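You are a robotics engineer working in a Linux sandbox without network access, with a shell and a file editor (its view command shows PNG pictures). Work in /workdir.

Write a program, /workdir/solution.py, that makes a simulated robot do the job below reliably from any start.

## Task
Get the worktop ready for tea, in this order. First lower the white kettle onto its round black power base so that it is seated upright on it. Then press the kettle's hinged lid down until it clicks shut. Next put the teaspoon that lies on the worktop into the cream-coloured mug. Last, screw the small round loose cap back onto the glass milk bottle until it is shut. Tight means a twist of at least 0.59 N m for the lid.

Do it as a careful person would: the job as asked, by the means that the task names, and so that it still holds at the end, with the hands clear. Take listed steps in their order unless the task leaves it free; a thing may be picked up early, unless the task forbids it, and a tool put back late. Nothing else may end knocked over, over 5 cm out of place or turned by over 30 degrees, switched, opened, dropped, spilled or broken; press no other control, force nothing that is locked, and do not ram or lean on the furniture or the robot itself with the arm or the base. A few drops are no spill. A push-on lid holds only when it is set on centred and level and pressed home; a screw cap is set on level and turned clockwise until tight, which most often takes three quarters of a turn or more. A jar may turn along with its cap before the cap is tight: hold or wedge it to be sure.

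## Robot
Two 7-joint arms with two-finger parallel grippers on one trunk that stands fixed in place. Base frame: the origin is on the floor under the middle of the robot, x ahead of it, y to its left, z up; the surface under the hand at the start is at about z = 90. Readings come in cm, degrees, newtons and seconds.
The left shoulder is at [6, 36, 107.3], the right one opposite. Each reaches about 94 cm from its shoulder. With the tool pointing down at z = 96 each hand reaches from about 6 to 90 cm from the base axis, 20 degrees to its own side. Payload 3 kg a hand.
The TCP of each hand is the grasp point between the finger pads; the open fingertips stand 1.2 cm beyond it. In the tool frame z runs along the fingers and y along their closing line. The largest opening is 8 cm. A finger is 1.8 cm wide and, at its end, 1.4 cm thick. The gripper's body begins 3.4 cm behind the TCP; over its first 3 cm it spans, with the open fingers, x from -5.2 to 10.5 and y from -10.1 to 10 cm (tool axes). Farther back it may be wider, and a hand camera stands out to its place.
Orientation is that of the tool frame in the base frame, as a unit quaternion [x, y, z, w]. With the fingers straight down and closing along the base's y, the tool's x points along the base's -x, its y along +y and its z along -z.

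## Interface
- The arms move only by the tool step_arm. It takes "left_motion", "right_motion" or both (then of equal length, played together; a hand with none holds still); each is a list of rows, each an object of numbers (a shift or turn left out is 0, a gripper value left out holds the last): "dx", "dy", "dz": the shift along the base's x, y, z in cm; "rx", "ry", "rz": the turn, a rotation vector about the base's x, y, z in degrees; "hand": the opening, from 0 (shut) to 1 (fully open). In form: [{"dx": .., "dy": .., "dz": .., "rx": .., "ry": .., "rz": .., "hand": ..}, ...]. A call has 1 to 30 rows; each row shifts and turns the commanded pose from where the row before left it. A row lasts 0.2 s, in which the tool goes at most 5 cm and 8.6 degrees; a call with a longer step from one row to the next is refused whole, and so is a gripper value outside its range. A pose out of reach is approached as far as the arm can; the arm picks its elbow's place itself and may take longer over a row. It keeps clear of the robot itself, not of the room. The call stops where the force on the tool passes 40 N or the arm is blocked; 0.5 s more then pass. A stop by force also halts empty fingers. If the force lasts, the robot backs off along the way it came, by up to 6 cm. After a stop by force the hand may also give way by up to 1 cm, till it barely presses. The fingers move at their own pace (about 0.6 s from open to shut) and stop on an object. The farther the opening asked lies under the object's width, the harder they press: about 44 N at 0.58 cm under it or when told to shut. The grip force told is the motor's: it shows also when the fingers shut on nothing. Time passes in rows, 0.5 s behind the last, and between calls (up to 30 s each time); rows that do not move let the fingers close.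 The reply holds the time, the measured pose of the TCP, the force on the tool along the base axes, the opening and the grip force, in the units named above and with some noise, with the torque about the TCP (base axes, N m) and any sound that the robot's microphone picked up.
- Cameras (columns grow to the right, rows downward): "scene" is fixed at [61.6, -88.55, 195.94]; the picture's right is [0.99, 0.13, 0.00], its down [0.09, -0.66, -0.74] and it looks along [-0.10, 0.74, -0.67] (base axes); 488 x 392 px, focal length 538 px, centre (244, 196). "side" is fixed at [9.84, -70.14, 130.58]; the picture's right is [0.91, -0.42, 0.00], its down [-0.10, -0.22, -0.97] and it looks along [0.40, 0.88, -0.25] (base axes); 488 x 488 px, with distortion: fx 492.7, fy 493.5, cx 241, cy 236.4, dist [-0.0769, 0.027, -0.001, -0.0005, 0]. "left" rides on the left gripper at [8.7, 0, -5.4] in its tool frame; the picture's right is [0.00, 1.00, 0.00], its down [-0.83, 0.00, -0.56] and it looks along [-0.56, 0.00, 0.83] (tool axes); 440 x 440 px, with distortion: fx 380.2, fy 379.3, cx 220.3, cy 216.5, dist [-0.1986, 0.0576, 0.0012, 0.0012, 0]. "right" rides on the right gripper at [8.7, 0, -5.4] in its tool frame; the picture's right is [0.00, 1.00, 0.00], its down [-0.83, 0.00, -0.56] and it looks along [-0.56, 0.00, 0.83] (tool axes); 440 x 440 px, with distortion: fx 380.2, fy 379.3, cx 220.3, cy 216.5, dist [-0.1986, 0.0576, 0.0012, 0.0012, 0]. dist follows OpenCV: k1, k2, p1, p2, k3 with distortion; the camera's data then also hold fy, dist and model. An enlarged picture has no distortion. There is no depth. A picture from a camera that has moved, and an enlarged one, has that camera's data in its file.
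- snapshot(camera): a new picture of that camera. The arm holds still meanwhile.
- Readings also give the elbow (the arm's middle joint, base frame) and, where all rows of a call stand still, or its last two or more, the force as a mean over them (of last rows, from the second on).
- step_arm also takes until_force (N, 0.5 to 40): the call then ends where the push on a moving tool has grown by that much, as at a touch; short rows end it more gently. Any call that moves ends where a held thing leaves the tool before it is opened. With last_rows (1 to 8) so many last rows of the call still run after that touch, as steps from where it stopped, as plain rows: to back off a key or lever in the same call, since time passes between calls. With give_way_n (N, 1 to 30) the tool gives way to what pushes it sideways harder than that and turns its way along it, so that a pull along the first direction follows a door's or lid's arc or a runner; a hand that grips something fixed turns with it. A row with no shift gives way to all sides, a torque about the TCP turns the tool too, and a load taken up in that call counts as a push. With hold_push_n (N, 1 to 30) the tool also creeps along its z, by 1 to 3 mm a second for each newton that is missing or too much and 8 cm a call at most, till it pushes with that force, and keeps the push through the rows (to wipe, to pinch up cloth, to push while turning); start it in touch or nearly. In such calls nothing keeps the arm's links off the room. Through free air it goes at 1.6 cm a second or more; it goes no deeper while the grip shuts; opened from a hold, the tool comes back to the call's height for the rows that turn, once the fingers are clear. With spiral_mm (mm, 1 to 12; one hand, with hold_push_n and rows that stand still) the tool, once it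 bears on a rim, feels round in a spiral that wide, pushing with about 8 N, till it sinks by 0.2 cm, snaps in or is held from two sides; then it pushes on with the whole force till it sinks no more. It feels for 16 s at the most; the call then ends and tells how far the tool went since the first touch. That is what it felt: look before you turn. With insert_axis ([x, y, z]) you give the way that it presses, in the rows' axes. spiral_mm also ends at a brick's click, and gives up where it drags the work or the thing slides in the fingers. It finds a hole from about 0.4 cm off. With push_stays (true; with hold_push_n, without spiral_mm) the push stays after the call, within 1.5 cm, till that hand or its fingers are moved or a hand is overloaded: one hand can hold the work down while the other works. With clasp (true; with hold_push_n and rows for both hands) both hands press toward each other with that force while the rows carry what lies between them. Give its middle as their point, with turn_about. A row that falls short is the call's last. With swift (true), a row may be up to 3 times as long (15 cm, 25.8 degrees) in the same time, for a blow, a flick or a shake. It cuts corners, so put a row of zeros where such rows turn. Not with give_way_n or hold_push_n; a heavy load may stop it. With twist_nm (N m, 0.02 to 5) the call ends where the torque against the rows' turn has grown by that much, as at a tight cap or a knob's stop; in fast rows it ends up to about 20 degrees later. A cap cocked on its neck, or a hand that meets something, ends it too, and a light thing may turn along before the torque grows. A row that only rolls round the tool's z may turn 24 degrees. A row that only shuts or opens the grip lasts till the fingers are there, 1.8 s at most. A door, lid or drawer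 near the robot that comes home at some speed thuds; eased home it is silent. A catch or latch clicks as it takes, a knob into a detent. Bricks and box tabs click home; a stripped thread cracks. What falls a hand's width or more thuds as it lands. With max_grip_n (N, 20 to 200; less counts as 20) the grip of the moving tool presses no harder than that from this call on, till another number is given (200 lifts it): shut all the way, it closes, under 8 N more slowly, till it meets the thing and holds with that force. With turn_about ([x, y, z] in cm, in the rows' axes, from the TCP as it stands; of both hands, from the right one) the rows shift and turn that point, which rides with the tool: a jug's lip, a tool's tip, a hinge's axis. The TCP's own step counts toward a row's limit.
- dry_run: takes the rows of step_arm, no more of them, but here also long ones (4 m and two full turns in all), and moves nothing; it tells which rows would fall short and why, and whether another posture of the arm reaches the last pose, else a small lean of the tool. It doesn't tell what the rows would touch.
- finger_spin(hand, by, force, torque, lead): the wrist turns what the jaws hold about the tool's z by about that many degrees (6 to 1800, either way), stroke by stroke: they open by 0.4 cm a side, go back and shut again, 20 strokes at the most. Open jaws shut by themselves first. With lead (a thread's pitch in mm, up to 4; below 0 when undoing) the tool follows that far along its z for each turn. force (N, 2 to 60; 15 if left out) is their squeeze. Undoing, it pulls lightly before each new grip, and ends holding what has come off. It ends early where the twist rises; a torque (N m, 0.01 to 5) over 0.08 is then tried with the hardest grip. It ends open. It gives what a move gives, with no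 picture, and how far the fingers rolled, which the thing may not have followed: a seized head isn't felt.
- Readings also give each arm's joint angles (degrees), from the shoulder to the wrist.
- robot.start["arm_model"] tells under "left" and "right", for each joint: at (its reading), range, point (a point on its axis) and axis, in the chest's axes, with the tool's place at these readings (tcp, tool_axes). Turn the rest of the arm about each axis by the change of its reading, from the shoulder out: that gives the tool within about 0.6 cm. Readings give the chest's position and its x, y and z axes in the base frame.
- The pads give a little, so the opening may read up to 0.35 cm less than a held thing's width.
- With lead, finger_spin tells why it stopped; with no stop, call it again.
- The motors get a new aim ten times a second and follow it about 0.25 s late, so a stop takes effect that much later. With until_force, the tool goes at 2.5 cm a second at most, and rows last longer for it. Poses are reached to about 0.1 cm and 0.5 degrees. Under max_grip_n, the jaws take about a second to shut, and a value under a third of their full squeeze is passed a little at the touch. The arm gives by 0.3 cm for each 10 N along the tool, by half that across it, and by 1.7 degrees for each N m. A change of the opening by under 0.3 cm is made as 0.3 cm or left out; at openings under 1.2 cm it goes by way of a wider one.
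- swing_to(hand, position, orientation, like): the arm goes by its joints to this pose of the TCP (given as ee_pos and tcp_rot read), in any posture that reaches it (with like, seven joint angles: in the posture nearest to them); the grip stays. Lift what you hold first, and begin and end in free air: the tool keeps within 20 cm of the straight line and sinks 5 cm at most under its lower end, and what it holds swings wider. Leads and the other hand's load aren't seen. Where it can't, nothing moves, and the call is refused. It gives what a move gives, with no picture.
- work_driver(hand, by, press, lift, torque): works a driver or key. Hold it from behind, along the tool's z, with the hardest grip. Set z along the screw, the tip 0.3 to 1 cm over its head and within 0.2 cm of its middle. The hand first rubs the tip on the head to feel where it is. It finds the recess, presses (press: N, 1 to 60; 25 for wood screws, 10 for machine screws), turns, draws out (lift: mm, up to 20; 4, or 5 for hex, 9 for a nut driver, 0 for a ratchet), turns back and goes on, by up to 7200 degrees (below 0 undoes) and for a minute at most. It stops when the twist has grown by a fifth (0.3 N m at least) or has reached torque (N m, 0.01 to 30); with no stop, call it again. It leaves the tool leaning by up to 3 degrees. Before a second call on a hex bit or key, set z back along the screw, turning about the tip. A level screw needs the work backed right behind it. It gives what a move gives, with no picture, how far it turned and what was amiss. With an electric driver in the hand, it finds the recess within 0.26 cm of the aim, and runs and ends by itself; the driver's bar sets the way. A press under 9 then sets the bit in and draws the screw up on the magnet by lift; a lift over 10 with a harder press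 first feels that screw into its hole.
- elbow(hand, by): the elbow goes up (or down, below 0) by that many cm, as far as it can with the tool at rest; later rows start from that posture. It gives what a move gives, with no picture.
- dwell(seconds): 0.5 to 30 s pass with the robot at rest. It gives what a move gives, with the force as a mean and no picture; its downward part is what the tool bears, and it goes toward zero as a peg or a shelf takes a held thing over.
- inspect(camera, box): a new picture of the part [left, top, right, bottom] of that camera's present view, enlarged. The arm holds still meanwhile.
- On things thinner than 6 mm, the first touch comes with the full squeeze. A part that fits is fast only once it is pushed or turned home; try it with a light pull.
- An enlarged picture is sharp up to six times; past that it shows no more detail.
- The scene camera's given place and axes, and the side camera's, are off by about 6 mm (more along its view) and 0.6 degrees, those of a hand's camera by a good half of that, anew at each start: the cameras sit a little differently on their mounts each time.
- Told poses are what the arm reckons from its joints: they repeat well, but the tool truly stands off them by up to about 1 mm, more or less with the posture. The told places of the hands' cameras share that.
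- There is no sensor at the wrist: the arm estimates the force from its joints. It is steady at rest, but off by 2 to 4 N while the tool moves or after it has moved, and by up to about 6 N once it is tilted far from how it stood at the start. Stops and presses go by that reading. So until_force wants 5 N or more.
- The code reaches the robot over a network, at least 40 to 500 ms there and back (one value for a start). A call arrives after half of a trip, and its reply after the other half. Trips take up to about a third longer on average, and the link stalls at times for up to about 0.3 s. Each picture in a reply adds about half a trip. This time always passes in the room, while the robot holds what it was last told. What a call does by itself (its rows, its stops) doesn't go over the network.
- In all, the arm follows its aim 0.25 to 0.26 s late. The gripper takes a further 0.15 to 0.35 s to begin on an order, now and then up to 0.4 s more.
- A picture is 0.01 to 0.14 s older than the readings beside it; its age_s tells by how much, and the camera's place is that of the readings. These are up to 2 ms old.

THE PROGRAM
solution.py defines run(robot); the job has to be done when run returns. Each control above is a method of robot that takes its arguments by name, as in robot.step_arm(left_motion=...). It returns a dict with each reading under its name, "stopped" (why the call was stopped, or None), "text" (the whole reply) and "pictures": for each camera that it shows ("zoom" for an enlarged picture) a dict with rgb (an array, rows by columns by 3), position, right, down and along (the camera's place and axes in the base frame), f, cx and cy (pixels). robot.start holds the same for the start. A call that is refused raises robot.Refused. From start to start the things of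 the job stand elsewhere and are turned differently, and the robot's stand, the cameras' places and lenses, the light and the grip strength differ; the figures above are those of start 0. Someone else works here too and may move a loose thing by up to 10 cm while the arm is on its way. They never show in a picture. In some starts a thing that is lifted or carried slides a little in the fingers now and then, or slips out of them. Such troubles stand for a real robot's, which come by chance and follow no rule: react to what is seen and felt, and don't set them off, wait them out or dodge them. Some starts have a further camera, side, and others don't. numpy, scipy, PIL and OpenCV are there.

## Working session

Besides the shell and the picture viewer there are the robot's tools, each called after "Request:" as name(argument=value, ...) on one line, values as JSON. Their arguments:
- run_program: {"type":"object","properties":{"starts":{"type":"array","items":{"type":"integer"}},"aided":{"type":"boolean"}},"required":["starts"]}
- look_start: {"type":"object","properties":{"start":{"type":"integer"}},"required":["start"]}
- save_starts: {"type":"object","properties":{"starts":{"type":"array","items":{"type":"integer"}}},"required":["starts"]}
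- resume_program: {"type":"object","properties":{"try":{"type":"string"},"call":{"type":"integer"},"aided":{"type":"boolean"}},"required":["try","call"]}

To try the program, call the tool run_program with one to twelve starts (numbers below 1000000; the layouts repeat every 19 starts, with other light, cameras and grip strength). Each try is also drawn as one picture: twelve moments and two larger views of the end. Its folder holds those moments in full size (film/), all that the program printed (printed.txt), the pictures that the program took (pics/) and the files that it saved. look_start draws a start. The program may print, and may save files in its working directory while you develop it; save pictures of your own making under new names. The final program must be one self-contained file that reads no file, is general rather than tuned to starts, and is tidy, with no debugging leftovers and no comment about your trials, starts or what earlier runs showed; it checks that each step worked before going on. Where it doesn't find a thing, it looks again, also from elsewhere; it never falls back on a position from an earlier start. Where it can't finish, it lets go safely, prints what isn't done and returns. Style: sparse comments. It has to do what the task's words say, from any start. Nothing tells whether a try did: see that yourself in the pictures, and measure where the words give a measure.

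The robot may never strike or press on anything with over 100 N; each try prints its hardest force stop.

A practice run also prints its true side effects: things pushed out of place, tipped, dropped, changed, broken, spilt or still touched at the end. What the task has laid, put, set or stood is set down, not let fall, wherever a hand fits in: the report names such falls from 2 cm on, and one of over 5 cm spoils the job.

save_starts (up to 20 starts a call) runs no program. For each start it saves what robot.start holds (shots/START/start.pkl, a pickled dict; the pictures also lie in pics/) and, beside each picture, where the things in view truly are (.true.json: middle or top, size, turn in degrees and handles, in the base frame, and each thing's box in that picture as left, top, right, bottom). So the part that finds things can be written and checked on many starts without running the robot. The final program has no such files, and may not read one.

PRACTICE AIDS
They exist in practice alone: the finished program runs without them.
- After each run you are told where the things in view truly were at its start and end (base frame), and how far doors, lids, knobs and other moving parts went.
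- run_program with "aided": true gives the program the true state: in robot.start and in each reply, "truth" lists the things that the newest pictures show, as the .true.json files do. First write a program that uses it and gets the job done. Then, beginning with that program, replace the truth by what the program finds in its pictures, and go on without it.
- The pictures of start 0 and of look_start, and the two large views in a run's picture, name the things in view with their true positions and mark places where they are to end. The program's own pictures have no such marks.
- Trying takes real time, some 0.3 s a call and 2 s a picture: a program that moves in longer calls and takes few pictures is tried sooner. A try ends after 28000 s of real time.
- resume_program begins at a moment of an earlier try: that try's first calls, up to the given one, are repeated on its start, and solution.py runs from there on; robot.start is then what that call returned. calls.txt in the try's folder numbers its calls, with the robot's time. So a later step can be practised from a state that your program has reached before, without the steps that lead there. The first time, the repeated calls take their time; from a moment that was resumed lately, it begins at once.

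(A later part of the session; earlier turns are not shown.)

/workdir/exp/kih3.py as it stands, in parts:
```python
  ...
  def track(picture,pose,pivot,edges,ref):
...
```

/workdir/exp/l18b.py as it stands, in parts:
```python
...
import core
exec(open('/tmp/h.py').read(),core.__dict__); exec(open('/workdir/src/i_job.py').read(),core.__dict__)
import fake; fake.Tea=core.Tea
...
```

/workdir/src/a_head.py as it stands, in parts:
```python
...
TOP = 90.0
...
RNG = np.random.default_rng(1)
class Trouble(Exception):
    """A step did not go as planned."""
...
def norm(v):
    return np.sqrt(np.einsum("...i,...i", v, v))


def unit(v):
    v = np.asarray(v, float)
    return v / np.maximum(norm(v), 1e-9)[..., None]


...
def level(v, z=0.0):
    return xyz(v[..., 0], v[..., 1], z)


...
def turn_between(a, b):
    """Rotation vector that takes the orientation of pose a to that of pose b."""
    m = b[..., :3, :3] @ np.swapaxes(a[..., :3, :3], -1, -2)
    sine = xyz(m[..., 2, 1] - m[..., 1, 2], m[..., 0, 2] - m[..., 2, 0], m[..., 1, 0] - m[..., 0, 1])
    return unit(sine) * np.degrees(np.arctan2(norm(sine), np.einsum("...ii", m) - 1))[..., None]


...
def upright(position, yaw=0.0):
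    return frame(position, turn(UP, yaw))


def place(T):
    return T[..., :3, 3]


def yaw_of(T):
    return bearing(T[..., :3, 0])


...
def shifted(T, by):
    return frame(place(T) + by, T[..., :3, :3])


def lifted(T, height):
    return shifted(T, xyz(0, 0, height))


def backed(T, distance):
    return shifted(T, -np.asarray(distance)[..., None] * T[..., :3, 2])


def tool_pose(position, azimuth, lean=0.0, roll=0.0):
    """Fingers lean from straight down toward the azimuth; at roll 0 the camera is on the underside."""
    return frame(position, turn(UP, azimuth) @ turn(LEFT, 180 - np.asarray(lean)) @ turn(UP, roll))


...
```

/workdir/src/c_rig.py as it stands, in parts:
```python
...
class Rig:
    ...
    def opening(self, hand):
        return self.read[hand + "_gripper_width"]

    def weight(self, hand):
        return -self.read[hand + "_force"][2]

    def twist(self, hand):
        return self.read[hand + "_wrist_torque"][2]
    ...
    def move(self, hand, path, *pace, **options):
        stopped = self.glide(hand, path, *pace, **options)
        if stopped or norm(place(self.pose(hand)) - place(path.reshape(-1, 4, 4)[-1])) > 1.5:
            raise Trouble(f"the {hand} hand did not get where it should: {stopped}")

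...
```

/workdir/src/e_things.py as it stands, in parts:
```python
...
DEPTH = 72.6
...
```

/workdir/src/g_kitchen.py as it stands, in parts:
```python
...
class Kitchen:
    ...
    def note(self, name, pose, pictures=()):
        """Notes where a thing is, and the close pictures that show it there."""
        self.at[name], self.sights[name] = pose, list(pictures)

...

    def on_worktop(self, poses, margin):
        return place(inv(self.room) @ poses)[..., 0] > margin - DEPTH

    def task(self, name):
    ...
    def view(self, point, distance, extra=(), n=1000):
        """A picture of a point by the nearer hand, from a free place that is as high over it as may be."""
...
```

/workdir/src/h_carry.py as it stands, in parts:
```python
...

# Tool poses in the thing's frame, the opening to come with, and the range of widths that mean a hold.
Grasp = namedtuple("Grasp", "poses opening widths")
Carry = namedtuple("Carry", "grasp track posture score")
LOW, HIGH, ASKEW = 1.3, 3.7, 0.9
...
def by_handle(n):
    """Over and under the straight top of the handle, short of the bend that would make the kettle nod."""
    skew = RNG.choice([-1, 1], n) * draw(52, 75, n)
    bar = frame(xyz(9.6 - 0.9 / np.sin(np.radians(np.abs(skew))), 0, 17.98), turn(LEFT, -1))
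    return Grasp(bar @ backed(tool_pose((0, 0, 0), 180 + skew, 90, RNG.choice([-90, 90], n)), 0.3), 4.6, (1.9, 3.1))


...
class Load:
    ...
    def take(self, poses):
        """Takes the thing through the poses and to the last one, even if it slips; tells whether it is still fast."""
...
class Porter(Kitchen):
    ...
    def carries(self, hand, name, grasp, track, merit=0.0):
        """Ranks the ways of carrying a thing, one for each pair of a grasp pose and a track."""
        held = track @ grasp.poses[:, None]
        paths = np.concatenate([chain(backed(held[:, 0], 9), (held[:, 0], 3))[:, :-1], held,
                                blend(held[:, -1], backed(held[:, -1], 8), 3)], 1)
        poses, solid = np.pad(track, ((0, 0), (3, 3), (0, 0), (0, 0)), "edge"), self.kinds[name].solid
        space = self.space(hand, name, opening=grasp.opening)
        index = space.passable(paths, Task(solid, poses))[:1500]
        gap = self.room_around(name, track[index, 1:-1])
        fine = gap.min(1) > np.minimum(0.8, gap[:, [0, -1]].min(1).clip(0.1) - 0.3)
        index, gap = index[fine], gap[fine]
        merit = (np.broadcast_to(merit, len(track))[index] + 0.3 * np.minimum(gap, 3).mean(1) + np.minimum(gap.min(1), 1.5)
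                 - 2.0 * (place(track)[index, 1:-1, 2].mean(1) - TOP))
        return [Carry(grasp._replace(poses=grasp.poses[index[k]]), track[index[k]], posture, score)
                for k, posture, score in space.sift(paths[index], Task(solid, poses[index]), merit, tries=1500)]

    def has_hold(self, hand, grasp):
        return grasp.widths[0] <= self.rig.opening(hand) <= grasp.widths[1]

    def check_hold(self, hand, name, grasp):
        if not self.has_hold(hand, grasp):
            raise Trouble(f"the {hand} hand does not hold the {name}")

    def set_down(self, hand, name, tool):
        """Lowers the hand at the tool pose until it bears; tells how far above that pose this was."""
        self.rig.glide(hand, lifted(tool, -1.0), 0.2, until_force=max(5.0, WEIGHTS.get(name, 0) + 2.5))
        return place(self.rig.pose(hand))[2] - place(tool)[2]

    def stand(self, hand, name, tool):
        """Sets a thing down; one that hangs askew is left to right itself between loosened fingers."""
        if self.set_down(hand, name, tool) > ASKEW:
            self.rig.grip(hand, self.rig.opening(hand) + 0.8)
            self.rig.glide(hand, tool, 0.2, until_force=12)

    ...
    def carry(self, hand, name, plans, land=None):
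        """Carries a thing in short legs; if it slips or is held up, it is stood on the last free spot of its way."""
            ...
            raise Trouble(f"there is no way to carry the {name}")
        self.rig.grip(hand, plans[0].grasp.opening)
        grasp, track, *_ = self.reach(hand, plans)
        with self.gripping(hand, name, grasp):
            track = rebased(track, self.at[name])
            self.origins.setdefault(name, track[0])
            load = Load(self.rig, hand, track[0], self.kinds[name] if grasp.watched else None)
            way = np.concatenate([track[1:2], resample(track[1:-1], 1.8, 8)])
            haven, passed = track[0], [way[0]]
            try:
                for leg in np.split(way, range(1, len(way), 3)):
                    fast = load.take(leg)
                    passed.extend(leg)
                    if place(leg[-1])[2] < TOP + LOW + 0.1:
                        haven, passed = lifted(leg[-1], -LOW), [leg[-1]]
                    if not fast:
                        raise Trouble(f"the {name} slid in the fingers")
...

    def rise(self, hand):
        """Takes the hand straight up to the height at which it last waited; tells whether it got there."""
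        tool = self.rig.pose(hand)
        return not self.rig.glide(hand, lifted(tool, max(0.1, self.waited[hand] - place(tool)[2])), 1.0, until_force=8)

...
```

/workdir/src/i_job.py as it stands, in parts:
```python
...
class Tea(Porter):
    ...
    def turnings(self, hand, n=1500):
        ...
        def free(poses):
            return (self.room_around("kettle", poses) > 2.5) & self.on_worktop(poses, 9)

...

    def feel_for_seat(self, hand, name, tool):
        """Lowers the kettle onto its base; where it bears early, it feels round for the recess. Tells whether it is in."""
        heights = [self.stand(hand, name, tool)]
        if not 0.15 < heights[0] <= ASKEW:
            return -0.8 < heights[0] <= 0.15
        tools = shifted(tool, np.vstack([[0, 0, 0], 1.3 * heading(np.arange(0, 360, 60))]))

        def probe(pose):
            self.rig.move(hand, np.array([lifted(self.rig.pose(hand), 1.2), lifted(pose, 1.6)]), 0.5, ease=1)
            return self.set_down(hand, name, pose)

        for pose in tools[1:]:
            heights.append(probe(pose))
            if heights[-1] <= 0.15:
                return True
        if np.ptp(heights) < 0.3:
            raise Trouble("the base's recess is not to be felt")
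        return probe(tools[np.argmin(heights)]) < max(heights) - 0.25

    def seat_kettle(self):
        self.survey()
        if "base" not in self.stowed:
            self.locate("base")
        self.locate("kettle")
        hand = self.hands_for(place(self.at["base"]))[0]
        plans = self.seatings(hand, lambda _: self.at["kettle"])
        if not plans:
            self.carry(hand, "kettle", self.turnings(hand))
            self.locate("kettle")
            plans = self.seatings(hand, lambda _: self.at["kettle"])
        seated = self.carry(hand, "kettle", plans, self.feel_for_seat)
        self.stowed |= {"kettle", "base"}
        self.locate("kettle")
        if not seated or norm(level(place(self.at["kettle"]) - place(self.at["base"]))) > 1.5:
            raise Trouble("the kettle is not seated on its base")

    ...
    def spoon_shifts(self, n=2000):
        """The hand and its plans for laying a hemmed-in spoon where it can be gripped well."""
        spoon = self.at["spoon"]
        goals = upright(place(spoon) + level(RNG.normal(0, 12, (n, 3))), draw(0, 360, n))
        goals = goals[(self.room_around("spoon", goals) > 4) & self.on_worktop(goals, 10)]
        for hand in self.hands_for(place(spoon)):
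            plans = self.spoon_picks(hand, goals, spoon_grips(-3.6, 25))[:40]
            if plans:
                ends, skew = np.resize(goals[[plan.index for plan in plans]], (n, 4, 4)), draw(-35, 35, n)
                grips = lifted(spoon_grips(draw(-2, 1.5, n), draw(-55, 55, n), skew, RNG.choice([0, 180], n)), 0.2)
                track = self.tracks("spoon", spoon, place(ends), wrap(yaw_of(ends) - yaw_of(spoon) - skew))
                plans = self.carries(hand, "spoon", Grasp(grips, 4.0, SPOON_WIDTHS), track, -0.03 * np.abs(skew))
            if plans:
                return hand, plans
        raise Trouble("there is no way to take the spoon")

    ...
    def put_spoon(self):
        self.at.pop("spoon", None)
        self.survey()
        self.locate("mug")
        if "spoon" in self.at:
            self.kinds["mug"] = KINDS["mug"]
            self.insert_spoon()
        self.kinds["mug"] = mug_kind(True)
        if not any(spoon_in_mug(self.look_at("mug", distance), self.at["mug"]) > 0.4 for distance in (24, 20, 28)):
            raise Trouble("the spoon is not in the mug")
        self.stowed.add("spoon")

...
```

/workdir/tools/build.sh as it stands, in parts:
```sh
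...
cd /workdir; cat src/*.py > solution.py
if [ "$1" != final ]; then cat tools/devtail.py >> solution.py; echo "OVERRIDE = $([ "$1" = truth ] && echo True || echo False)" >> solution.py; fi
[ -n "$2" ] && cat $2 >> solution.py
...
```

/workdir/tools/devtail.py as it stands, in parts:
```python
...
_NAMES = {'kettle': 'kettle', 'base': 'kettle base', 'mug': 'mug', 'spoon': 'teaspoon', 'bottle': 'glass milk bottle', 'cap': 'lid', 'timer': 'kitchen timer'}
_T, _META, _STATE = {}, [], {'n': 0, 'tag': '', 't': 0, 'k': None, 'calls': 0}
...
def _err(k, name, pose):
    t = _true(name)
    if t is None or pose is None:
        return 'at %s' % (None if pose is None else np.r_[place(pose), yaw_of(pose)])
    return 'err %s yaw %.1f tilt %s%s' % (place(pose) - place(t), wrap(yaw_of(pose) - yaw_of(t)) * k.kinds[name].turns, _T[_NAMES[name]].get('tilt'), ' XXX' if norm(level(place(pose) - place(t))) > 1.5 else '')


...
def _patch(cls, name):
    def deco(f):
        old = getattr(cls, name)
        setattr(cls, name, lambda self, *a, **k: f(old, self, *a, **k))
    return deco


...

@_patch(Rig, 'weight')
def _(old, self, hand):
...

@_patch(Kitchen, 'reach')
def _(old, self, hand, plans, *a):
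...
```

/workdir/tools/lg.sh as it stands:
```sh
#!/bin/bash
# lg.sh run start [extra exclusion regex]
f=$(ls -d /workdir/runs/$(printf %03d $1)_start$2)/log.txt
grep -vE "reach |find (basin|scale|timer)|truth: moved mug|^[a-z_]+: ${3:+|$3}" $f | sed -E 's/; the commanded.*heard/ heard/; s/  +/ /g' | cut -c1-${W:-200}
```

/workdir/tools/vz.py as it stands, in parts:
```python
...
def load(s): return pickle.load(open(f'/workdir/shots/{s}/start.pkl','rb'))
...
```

```bash
cd /workdir; python3 - <<'EOF'
import re
def sub(path, old, new, count=1):
    s = open(path).read()
    assert s.count(old) >= 1, (path, old)
    open(path, 'w').write(s.replace(old, new) if count == 0 else s.replace(old, new, count))

h = 'src/h_carry.py'
sub(h, '''# Tool poses in the thing's frame, the opening to come with, and the range of widths that mean a hold.
Grasp = namedtuple("Grasp", "poses opening widths")
''', '''# Tool poses in the thing's frame, the opening to come with, the range of widths that mean a hold,
# and whether the hand's camera has the thing in full view.
Grasp = namedtuple("Grasp", "poses opening widths watched", defaults=[False])
''')
sub(h, '''    return Grasp(bar @ backed(tool_pose((0, 0, 0), 180 + skew, 90, RNG.choice([-90, 90], n)), 0.3), 4.6, (1.9, 3.1))
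''', '''    poses = bar @ backed(tool_pose((0, 0, 0), 180 + skew, 90, RNG.choice([-90, 90], n)), 0.3)
    return Grasp(poses, 4.6, (1.9, 3.1), True)
''')
sub(h, '''        fine = gap.min(1) > np.minimum(0.8, gap[:, [0, -1]].min(1).clip(0.1) - 0.3)
        index, gap = index[fine], gap[fine]
        merit = (np.broadcast_to(merit, len(track))[index] + 0.3 * np.minimum(gap, 3).mean(1) + np.minimum(gap.min(1), 1.5)
                 - 2.0 * (place(track)[index, 1:-1, 2].mean(1) - TOP))
''', '''        inset = self.inset(track[index])
        fine = ((gap.min(1) > np.minimum(0.8, gap[:, [0, -1]].min(1).clip(0.1) - 0.3))
                & (inset.min(1) > np.minimum(5, inset[:, [0, -1]].min(1) - 0.5)))
        index, gap = index[fine], gap[fine]
        merit = (np.broadcast_to(merit, len(track))[index] + 0.3 * np.minimum(gap, 3).mean(1)
                 + np.minimum(gap.min(1), 1.5) - 2.0 * (place(track)[index, 1:-1, 2].mean(1) - TOP))
''')
s = open(h).read()
a = s.index("            haven, passed = track[0], [way[0]]")
b = s.index("    def rise(self, hand):")
s = s[:a] + '''            retreat = [track[1], track[0]]
            try:
                for leg in np.split(way, range(1, len(way), 3)):
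                    fast, end = load.take(leg), leg[-1]
                    retreat = [end, lifted(end, -LOW)] if place(end)[2] < TOP + LOW + 0.1 else [end, *retreat]
                    if not fast:
                        raise Trouble(f"the {name} slid in the fingers")
                (land or self.stand)(hand, name, track[-1] @ load.held)
                self.note(name, track[-1])
            except Trouble:
                with suppress(Trouble):
                    for pose in retreat[:-1]:
                        self.check_hold(hand, name, grasp)
                        load.take(pose[None])
                self.note(name, upright(level(place(load.pose()), place(retreat[-1])[2]), yaw_of(load.pose())))
                if self.has_hold(hand, grasp):
                    self.stand(hand, name, self.at[name] @ load.held)
                raise

''' + s[b:]
open(h, 'w').write(s)

sub('src/g_kitchen.py', '''    def on_worktop(self, poses, margin):
        return place(inv(self.room) @ poses)[..., 0] > margin - DEPTH
''', '''    def inset(self, poses):
        """How far the poses are from the worktop's front edge."""
        return place(inv(self.room) @ poses)[..., 0] + DEPTH
''')
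j = 'src/i_job.py'
sub(j, "self.on_worktop(poses, 9)", "(self.inset(poses) > 9)")
sub(j, "self.on_worktop(goals, 10)", "(self.inset(goals) > 10)")
s = open(j).read()
a = s.index("    def feel_for_seat(")
b = s.index("    def seat_kettle(")
s = s[:a] + '''    def feel_for_seat(self, hand, name, tool):
        """Lowers the kettle onto its base; where it bears early, it makes sure that the rim beside is higher still."""
        def probe(pose):
            self.rig.move(hand, np.array([lifted(self.rig.pose(hand), 1.2), lifted(pose, 2.0)]), 0.5, ease=1)
            return self.set_down(hand, name, pose)

        height = self.set_down(hand, name, tool)
        if 0.15 < height < ASKEW:
            if probe(shifted(tool, 3 * unit(level(self.rig.arms[hand].shoulder - place(tool))))) < height + 0.25:
                raise Trouble("the base's recess is not to be felt")
            height = probe(tool)
        if not -0.8 < height < ASKEW:
            raise Trouble("the kettle does not meet its base")

''' + s[b:]
s = s.replace('''        seated = self.carry(hand, "kettle", plans, self.feel_for_seat)
''', '''        self.carry(hand, "kettle", plans, self.feel_for_seat)
''').replace("if not seated or norm(level", "if norm(level")
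s = s.replace('self.at["mug"]) > 0.4 for', 'self.at["mug"]) > 0.27 for')
open(j, 'w').write(s)
sub('src/c_rig.py', '''    def weight(self, hand):
        return -self.read[hand + "_force"][2]

''', '')

d = 'tools/devtail.py'
s = open(d).read()
a = s.index("@_patch(Rig, 'weight')")
b = s.index("@_patch(Kitchen, 'reach')")
s = s[:a] + '''@_patch(Imprint, 'follow')
def _(old, self, picture, pose, pivot):
    _META[-1]['tag'] = 'follow'
    new, share = old(self, picture, pose, pivot)
    _STATE['follow'] = 's%.2f d%.1f a%.0f' % (share, norm(place(new) - place(pose)), norm(turn_between(new, pose)))
    return new, share


@_patch(Load, 'is_fast')
def _(old, self):
    _STATE['follow'] = ''
    r = old(self)
    t = _T.get(_NAMES[_STATE['carry']])
    _STATE['legs'].append('[%.1f w%.2f %s%s%s]' % (place(self.pose())[2] - TOP, self.rig.opening(self.hand), _STATE['follow'], ' t%d' % t.get('tilt', 0) if self.rig.read.get('truth') and t else '', '' if r else ' LOOSE'))
    return r


''' + s[b:]
open(d, 'w').write(s)
EOF
tools/build.sh dev; cat tools/plan.py; ls exp; nproc; ls runs | tail -5
```

```text
2050 solution.py
"""offline planning feasibility"""
import sys; sys.path.insert(0,'/workdir/tools')
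from fake import *
import multiprocessing as mp
def one(s):
    out=[]; P=lambda *a: out.append(' '.join(map(str,a)))
    k=world(s); t=time.time(); k.park(*HANDS); P(s,'|')
    def lifts(p): return 'lift %s'%(place(p[0].track[1:-1])[:,2]-90).round().astype(int)
    try:
        h='left'; p=k.seatings(h,lambda _:k.at['kettle']); P('seat',len(p))
        if not p:
            p=k.turnings(h); P('turn',len(p),p[0].grasp.opening,'%.1f'%p[0].score,lifts(p)); k.reach(h,p); k.at['kettle']=p[0].track[-1]; p=k.seatings(h,lambda _:k.at['kettle']); P('seat',len(p))
        k.reach(h,p); P('%.1f'%p[0].score,lifts(p),'%.0fs |'%(time.time()-t)); k.at['kettle']=p[0].track[-1]; k.park(h)
        p=k.seatings(h,lambda _:k.at['kettle']); P('reseat',len(p))
        P('lid',len(k.lid_pushes(h)[1]),len(k.lid_presses(h)[1]),'|'); k.kinds['kettle']=kettle_kind(0)
    except (Trouble,IndexError) as e: P('KETTLE FAIL',e)
    t=time.time()
    try:
        r=k.plan_spoon()
        if not r:
            hand,p=k.spoon_shifts(); P('SHIFT',hand,len(p),'%.1f'%p[0].score); k.at['spoon']=p[0].track[-1]@upright((0,0,0),bearing(p[0].grasp.poses[:3,1]*np.sign(p[0].grasp.poses[1,1]))-90); r=k.plan_spoon()
        hand,grasp,picks=r; k.rig.w[hand]=3; pick=k.reach(hand,picks); held=grasp.poses[pick.index]; del k.at['spoon']; k.rig.w[hand]=.7; k.rig.way=0
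        k.bring(hand,'spoon',held,k.spoon_drops(hand,held)[1]); P('spoon',hand,'%.1f'%pick.score,'way %d/%d'%(k.rig.way,k.rig.last),'%.0fs |'%(time.time()-t))
    except (Trouble,ValueError) as e: P('SPOON FAIL',e)
    k.at.pop('spoon',0); k.park(*HANDS); k.kinds['mug']=mug_kind(True); t=time.time()
    try:
        home=k.at['bottle']; cs=list(itertools.islice(k.cappings(),8)); holder,grasp,plan,move,_=max(cs,key=lambda c:c.score); P('cap',holder,np.round([c.score for c in cs]),move and (move[0],len(move[1]),lifts(move[1])))
        if move: k.at['bottle']=move[1][0].track[-1]
        k.rig.w[holder]=8; k.reach(holder,[plan]); k.rig.q[holder]=k.rig.arms[holder].solve((k.at['bottle']@grasp.poses)[None],plan.posture[None])[0][0]; h=partner(holder)
        plans=k.twists(h,k.at['bottle'])[1]; g,plans=k.cap_picks(h,k.at['bottle'],posture=plans[0].posture); k.rig.w[h]=6.5
        pick=k.reach(h,plans); del k.at['cap']; k.rig.w[h]=4.2; sw,plans=k.twists(h,k.at['bottle']); k.rig.way=0; pl=k.bring(h,'cap',g.poses[pick.index],plans)
        P('sweep',sw[pl.index],'way %d/%d'%(k.rig.way,k.rig.last),'%.0fs'%(time.time()-t))
    except (Trouble,IndexError) as e: P('CAP FAIL',e)
    return ' '.join(out)
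if __name__=='__main__':
    with mp.Pool(2) as pool:
        for r in pool.imap(one,list(map(int,sys.argv[1:]))): print(r,flush=True)
__pycache__
band.py
g1.py
kih.py
kih2.py
kih3.py
kih4.py
l18.py
l18b.py
lib.py
mugs.npy
mugs.pkl
mugs.py
mugs2.py
mugs3.py
p1.txt
p2.txt
pp.py
sih.py
top.py
2
030_start13
031_start6
032_start6
033_start9
034_start9
```

Request:
run_program(starts=[13,18,8,10], aided=true)

```text
start 13: the program ran to its end; ended at 711 s after 330 calls; force stops 0; side effects: none; picture: runs/035_start13/film.png
truly, at the start (base frame, cm): kettle middle [52.4, 41.2, 99.8], turned -62.0 degrees; kettle base top [92.6, 44.6, 91.7], turned 120.0 degrees; kettle lid middle [53.4, 39.3, 115.6], turned to 81.8 degrees (shut 0.0, open 82.0); teaspoon middle [48.8, -25.5, 90.7], turned 142.0 degrees; mug middle [59.3, 8.7, 94.7], turned -114.0 degrees; glass milk bottle middle [82.8, 0.5, 99.4], turned -81.0 degrees; kettle switch middle [44.9, 34.6, 92.2], turned to 0.0 degrees (shut 0.0, open 14.0)
truly, at the end (base frame, cm): kettle middle [74.2, 32.3, 99.8], turned -71.0 degrees; kettle base top [103.7, 48.0, 91.7], turned 82.0 degrees; kettle lid middle [75.0, 30.2, 115.6], turned to 81.8 degrees (shut 0.0, open 82.0); teaspoon middle [48.8, -25.5, 90.7], turned 142.0 degrees; mug middle [59.3, 8.7, 94.7], turned -114.0 degrees; glass milk bottle middle [82.8, 0.5, 99.4], turned -81.0 degrees
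truly, parts that move: kettle lid turns from 0 (shut) to 82 (open) degrees: 81.8 at the start, 79.2 to 82 on the way, 81.8 at the end; kettle switch turns from 0 (shut) to 14 (open) degrees: 0 at the start, 0 to 0 on the way, 0 at the end; dial turns from 0 (shut) to 355 (open) degrees: 0 at the start, 0 to 0 on the way, 0 at the end; kitchen scale tare button slides from 0 (shut) to 2 (open) mm: -0 at the start, -0 to -0 on the way, -0 at the end; left crockery cupboard door turns from 0 (shut) to 108 (open) degrees: 0 at the start, 0 to 0 on the way, 0 at the end
seat_kettle: the kettle slid in the fingers
seat_kettle: swing_to was refused: it found no way there; nothing moved
seat_kettle: the base's recess is not to be felt
seat_kettle: there is no free way for the left arm
seat_kettle: there is no free way for the left arm
seat_kettle: there is no free way for the left arm
seat_kettle: there is no free way for the left arm
seat_kettle: there is no free way for the left arm
Not done: seat the kettle on its base; shut the kettle's lid; put the teaspoon into the mug; screw t

start 18: the program ran to its end; ended at 1679 s after 966 calls; force stops 0; side effects: none; picture: runs/035_start18/film.png
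truly, at the start (base frame, cm): kettle middle [49.7, 35.3, 99.8], turned -90.0 degrees; kettle base top [95.4, 52.1, 91.7], turned 37.0 degrees; kettle lid middle [49.8, 33.2, 115.6], turned to 81.8 degrees (shut 0.0, open 82.0); teaspoon middle [72.3, 2.1, 90.7], turned 45.0 degrees; mug middle [64.9, 36.1, 94.7], turned 97.0 degrees; glass milk bottle middle [45.1, 8.0, 99.4], turned 86.0 degrees; lid middle [55.0, -12.0, 90.6], turned -90.0 degrees; kettle switch middle [40.1, 32.9, 92.2], turned to 0.0 degrees (shut 0.0, open 14.0)
truly, at the end (base frame, cm): kettle middle [50.5, 34.6, 99.8], turned -88.0 degrees; kettle base top [95.8, 51.1, 91.7], turned 39.0 degrees; kettle lid middle [50.6, 32.4, 115.6], turned to 81.8 degrees (shut 0.0, open 82.0); teaspoon middle [72.3, 2.1, 90.7], turned 45.0 degrees; mug middle [64.9, 36.1, 94.7], turned 97.0 degrees; glass milk bottle middle [45.1, 8.0, 99.4], turned 86.0 degrees
truly, parts that move: kettle lid turns from 0 (shut) to 82 (open) degrees: 81.8 at the start, 81 to 82 on the way, 81.8 at the end; kettle switch turns from 0 (shut) to 14 (open) degrees: 0 at the start, 0 to 0 on the way, 0 at the end; dial turns from 0 (shut) to 355 (open) degrees: 0 at the start, 0 to 0 on the way, 0 at the end; kitchen scale tare button slides from 0 (shut) to 2 (open) mm: -0 at the start, -0 to -0 on the way, -0 at the end; left crockery cupboard door turns from 0 (shut) to 108 (open) degrees: 0 at the start, 0 to 0 on the way, 0 at the end
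seat_kettle: the kettle does not meet its base
seat_kettle: the base's recess is not to be felt
seat_kettle: the base's recess is not to be felt
seat_kettle: the kettle does not meet its base
seat_kettle: the base's recess is not to be felt
seat_kettle: the base's recess is not to be felt
seat_kettle: the base's recess is not to be felt
seat_kettle: the base's recess is not to be felt
Not done: seat the kettle on its base; shut the kettle's lid; put the teaspoon into the mug; screw t

start 8: the program ran to its end; ended at 223 s after 130 calls; force stops 0; side effects: none; picture: runs/035_start8/film.png
truly, at the start (base frame, cm): kettle middle [46.3, 38.0, 99.8], turned 117.0 degrees; kettle base top [96.7, 46.1, 92.0], turned -110.0 degrees; kettle lid middle [45.3, 39.9, 115.6], turned to 81.8 degrees (shut 0.0, open 82.0); teaspoon middle [49.3, -23.0, 90.7], turned -1.0 degrees; mug middle [42.9, 8.8, 94.7], turned 23.0 degrees; glass milk bottle middle [72.5, -3.9, 99.4], turned -94.0 degrees; kettle switch middle [53.9, 44.5, 92.2], turned to 0.0 degrees (shut 0.0, open 14.0); crockery cupboard light button middle [83.4, 2.0, 140.6], slid to -0.0 (shut 0.0, open 0.2)
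truly, at the end (base frame, cm): kettle middle [95.7, 42.4, 101.7], turned -100.0 degrees; kettle base top [96.5, 46.0, 92.0], turned -108.0 degrees; kettle lid middle [95.8, 45.0, 111.8], turned to -0.0 degrees (shut 0.0, open 82.0); teaspoon middle [49.3, -23.0, 90.7], turned -1.0 degrees; mug middle [42.9, 8.8, 94.7], turned 23.0 degrees; glass milk bottle middle [72.5, -3.9, 99.4], turned -94.0 degrees
truly, parts that move: kettle lid turns from 0 (shut) to 82 (open) degrees: 81.8 at the start, -0 to 81.9 on the way, -0 at the end; kettle switch turns from 0 (shut) to 14 (open) degrees: 0 at the start, 0 to 0 on the way, 0 at the end; crockery cupboard light button slides from 0 (shut) to 2 (open) mm: -0 at the start, -0 to -0 on the way, -0 at the end; dial turns from 0 (shut) to 355 (open) degrees: 0 at the start, 0 to 0 on the way, 0 at the end; kitchen scale tare button slides from 0 (shut) to 2 (open) mm: -0 at the start, -0 to -0 on the way, -0 at the end
shut_lid: there is no free way for the left arm
shut_lid: there is no free way for the left arm
shut_lid: there is no free way for the left arm
shut_lid: there is no free way for the left arm
shut_lid: there is no free way for the left arm
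shut_lid: there is no free way for the left arm
shut_lid: there is no free way for the left arm
shut_lid: there is no free way for the left arm
Not done: shut the kettle's lid; put the teaspoon into the mug; screw the cap onto the bottle

start 10: the program ran to its end; ended at 683 s after 389 calls; force stops 0; side effects: none; picture: runs/035_start10/film.png
truly, at the start (base frame, cm): kettle middle [48.3, 42.0, 99.8], turned -165.0 degrees; kettle base top [98.4, 29.0, 92.1], turned -109.0 degrees; kettle lid middle [46.2, 41.3, 115.6], turned to 81.8 degrees (shut 0.0, open 82.0); teaspoon middle [41.2, -16.8, 90.7], turned 80.0 degrees; mug middle [54.9, 6.9, 94.7], turned -16.0 degrees; glass milk bottle middle [53.4, -7.8, 99.4], turned -179.0 degrees; lid middle [55.0, -17.0, 90.6], turned -90.0 degrees
truly, at the end (base frame, cm): kettle middle [95.4, 29.0, 101.6], turned 177.0 degrees; kettle base top [98.5, 28.9, 92.0], turned -109.0 degrees; kettle lid middle [97.7, 28.8, 111.8], turned to -0.0 degrees (shut 0.0, open 82.0); teaspoon middle [51.6, 6.0, 97.0], turned 41.0 degrees; mug middle [54.9, 6.9, 94.7], turned -15.0 degrees; glass milk bottle middle [53.4, -8.0, 99.4], turned 173.0 degrees
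truly, parts that move: kettle lid turns from 0 (shut) to 82 (open) degrees: 81.8 at the start, -0 to 82 on the way, -0 at the end; dial turns from 0 (shut) to 355 (open) degrees: 0 at the start, 0 to 0 on the way, 0 at the end; kettle switch turns from 0 (shut) to 14 (open) degrees: 0 at the start, 0 to 0 on the way, 0 at the end; kitchen scale tare button slides from 0 (shut) to 2 (open) mm: -0 at the start, -0 to -0 on the way, -0 at the end; left crockery cupboard door turns from 0 (shut) to 108 (open) degrees: 0 at the start, 0 to 0 on the way, 0 at the end; top drawer slides from 0 (shut) to 475 (open) mm: 0 at the start, 0 to 0 on the way, 0 at the end; second drawer slides from 0 (shut) to 475 (open) mm: 0 at the start, 0 to 0 on the way, 0 at the end; dishwasher power button slides from 0 (shut) to 2 (open) mm: -0 at the start, -0 to -0 on the way, -0 at the end
cap_bottle: the bottle is no longer where it was
cap_bottle: the bottle is no longer where it was
All done.
```

```bash
cd /workdir; W=420 tools/lg.sh 35 13 "find (mug|cap|spoon|bottle)" | head -70
```

```text
[ 4.7 #4 p2] room [114.82 56.3 90. ] -0.3580986219567646
[ 4.7 #4 p2] ===== seat_kettle
[ 27.3 #19 p7] find kettle 0.63 err [0.53 0.02 0. ] yaw -1.4 tilt 0
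[ 27.3 #19 p7] find base 0.51 err [ 0.6 -0.26 0. ] yaw -0.0 tilt None
[ 44.2 #21 p7] surveyed; room [115.12 56.45 90. ] 0.02387324146378433 None
[ 49.2 #24 p8] find base 0.65 err [-0.2 -0.26 0. ] yaw -0.0 tilt 0
[ 54.6 #27 p9] find kettle 0.49 err [-0.24 -0.26 0. ] yaw -1.2 tilt 0
[ 54.6 #27 p9] carry kettle left from [50.7 43.68 90. ] yaw [-63. -85.] to [92.4 44.34 91.7 ] lift 1.3 3.7 open 4.6
[ 73.6 #33 p10] confirm kettle 0.60 err [-0.14 -0.29 0. ] yaw -1.2 tilt 0
[ 79.2 #36 p11] confirm kettle 0.55 err [-0.14 -0.29 0. ] yaw -0.4 tilt 0
[ 85.7 #38 p11] grip left 2.52 36.4 [ 54.68 35.78 107.93]
[151.7 #80 p24] set_down left 0.01 [0.7, -2.3, -3.2] [-0.6, -0.17, 0.29] 2.41
[156.9 #82 p24] legs [1.3 w2.52 s0.97 d0.2 a1 t1] [1.4 w2.52 s0.94 d0.2 a1 t0] [1.3 w2.52 s0.90 d0.2 a1 t1] [1.3 w2.52 s0.92 d0.2 a1 t1] [1.3 w2.52 s0.85 d0.2 a1 t0] [2.3 w2.52 s0.90 d0.2 a1 t1] [3.7 w2.54 s0.91 d0.2 a0 t1] [4.1 w2.48 s0.80 d2.6 a9 t10 LOOSE] [3.2 w2.45 s0.74 d1.9 a10 t4 LOOSE] [3.8 w2.45 s0.74 d0.6 a1 t5] [2.3 w2.45 s0.74 d0.3 a1 t5] [1.2 w2.45 s0.76 d0.3 a1 t5]
[156.9 #82 p24] TROUBLE the kettle slid in the fingers
[156.9 #82 p24] ===== seat_kettle
[185.5 #99 p29] find kettle 0.51 err [ 0.02 -0.06 0. ] yaw -1.2 tilt 0
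[185.5 #99 p29] find base 0.35 err [-0.06 -0.71 0. ] yaw -0.0 tilt None
[203.4 #101 p29] surveyed; room [114.87 56.2 90. ] -0.1671126902464901 None
[208.3 #104 p30] find base 0.48 err [0.27 0.14 0. ] yaw -0.0 tilt 0
[213.1 #107 p31] find kettle 0.47 err [0.24 0.31 0. ] yaw -0.4 tilt 0
[213.1 #107 p31] carry kettle left from [68.13 36.74 90. ] yaw [-71. -76.] to [94.67 46.14 91.7 ] lift 1.3 3.7 open 4.6
[228.1 #110 p31] legs
[228.1 #110 p31] TROUBLE swing_to was refused: it found no way there; nothing moved
[228.1 #110 p31] ===== seat_kettle
[254.9 #126 p36] find kettle 0.40 err [ 0.34 -0.39 0. ] yaw 160.9 tilt 0
[254.9 #126 p36] find base 0.37 err [-0.17 -0.67 0. ] yaw -0.0 tilt None
[271.5 #128 p36] surveyed; room [114.42 55.91 90. ] -0.3580986219567648 None
[278.2 #131 p36] truth: kettle lid 81.8 -> 79.2
[279.7 #133 p37] find base 0.62 err [-0.14 -0.24 0. ] yaw -0.0 tilt 0
[283.2 #134 p37] truth: kettle lid 79.3 -> 82.0
[284.8 #136 p38] find kettle 0.37 err [-0.08 -0.11 0. ] yaw -1.4 tilt 0
[284.8 #136 p38] carry kettle left from [67.81 36.32 90. ] yaw [-72. -70.] to [94.26 45.76 91.7 ] lift 1.3 3.7 open 4.6
[302.3 #142 p39] confirm kettle 0.65 err [-0.05 -0.11 0. ] yaw -0.8 tilt 0
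[307.8 #145 p40] confirm kettle 0.57 err [-0.06 -0.08 0. ] yaw -0.6 tilt 0
[313.4 #147 p40] grip left 2.47 37.3 [ 70.32 28. 107.86]
[362.4 #177 p49] set_down left 0.49 [0.4, -3.9, -0.6] [-0.55, -0.06, 0.21] 2.39
[369.0 #179 p49] set_down left 0.21 [0.4, -2.9, 0.4] [-0.62, -0.1, 0.24] 2.39
[408.5 #204 p56] set_down left 0.03 [0.2, -2.0, -1.0] [-0.58, 0.07, 0.2] 2.39
[413.8 #206 p56] legs [1.5 w2.47 s0.98 d0.0 a0 t0] [1.3 w2.47 s0.96 d0.1 a0 t0] [2.5 w2.47 s0.95 d0.1 a0 t0] [3.6 w2.47 s0.93 d0.1 a0 t0] [4.0 w2.38 s0.86 d0.6 a2 t2] [3.6 w2.39 s0.85 d0.2 a1 t1] [3.2 w2.43 s0.80 d1.1 a8 t5] [4.0 w2.43 s0.85 d1.3 a4 t2] [3.7 w2.39 s0.83 d0.4 a8 t5] [3.7 w2.39 s0.81 d0.4 a1 t1] [3.6 w2.39 s0.84 d0.4 a1 t0] [3.9 w2.39 s0.84 d0.5 a1 t1] [3.7 w2.39 s0.85 d0.2 a1 t0] [2.5 w2.39 s0.89 d0.4
[413.8 #206 p56] TROUBLE the base's recess is not to be felt
[413.8 #206 p56] ===== seat_kettle
[445.7 #224 p61] find kettle 0.54 err [-0.12 -0.36 0. ] yaw -3.1 tilt 0
[445.7 #224 p61] find base 0.40 err [-0.36 -0.66 0. ] yaw -0.0 tilt None
[464.1 #226 p61] surveyed; room [114.47 56.16 90. ] -0.023873241463784466 None
[464.1 #226 p61] TROUBLE there is no free way for the left arm
[464.1 #226 p61] ===== seat_kettle
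[489.4 #241 p66] find kettle 0.02 err [-31.13 -36.74 0. ] yaw 161.1 tilt 0 XXX
[489.4 #241 p66] find base 0.42 err [-0.52 -0.62 0. ] yaw -0.0 tilt None
[525.5 #256 p71] find kettle 0.59 err [-0.21 -0.23 0. ] yaw -0.7 tilt 0
[541.5 #259 p71] surveyed; room [114.13 56.07 90. ] -0.07161972439135318 None
[541.5 #259 p71] TROUBLE there is no free way for the left arm
[541.5 #259 p71] ===== seat_kettle
[567.4 #274 p76] find kettle 0.52 err [-0.09 -0.28 0. ] yaw -2.9 tilt 0
[567.4 #274 p76] find base 0.39 err [-0.6 -0.46 0. ] yaw -0.0 tilt None
[588.0 #277 p76] surveyed; room [113.97 56.08 90. ] 0.35809862195676434 None
[588.0 #277 p76] TROUBLE there is no free way for the left arm
[588.0 #277 p76] ===== seat_kettle
[613.0 #293 p81] find kettle 0.37 err [-0.21 -0.17 0. ] yaw -1.8 tilt 0
[613.0 #293 p81] find base 0.38 err [-0.58 -0.68 0. ] yaw -0.0 tilt None
[633.4 #296 p81] surveyed; room [114.07 55.98 90. ] -0.21485917317405895 None
[633.4 #296 p81] TROUBLE there is no free way for the left arm
[633.4 #296 p81] ===== seat_kettle
[661.0 #312 p86] find kettle 0.01 err [-9.23 1.28 0. ] yaw 104.4 tilt 0 XXX
[661.0 #312 p86] find base 0.56 err [-0.59 -0.44 0. ] yaw -0.0 tilt None
[694.9 #327 p91] find kettle 0.52 err [-0.45 -0.37 0. ] yaw -0.0 tilt 0
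[710.6 #330 p91] surveyed; room [114.18 56.53 90. ] 0.3580986219567642 None
[710.6 #330 p91] TROUBLE there is no free way for the left arm
[710.6 #330 p91] ===== return_bottle
[710.6 #330 p91] ===== stand_clear
Not done: seat the kettle on its base; shut the kettle's lid; put the teaspoon into the mug; screw the cap onto the bottle
```

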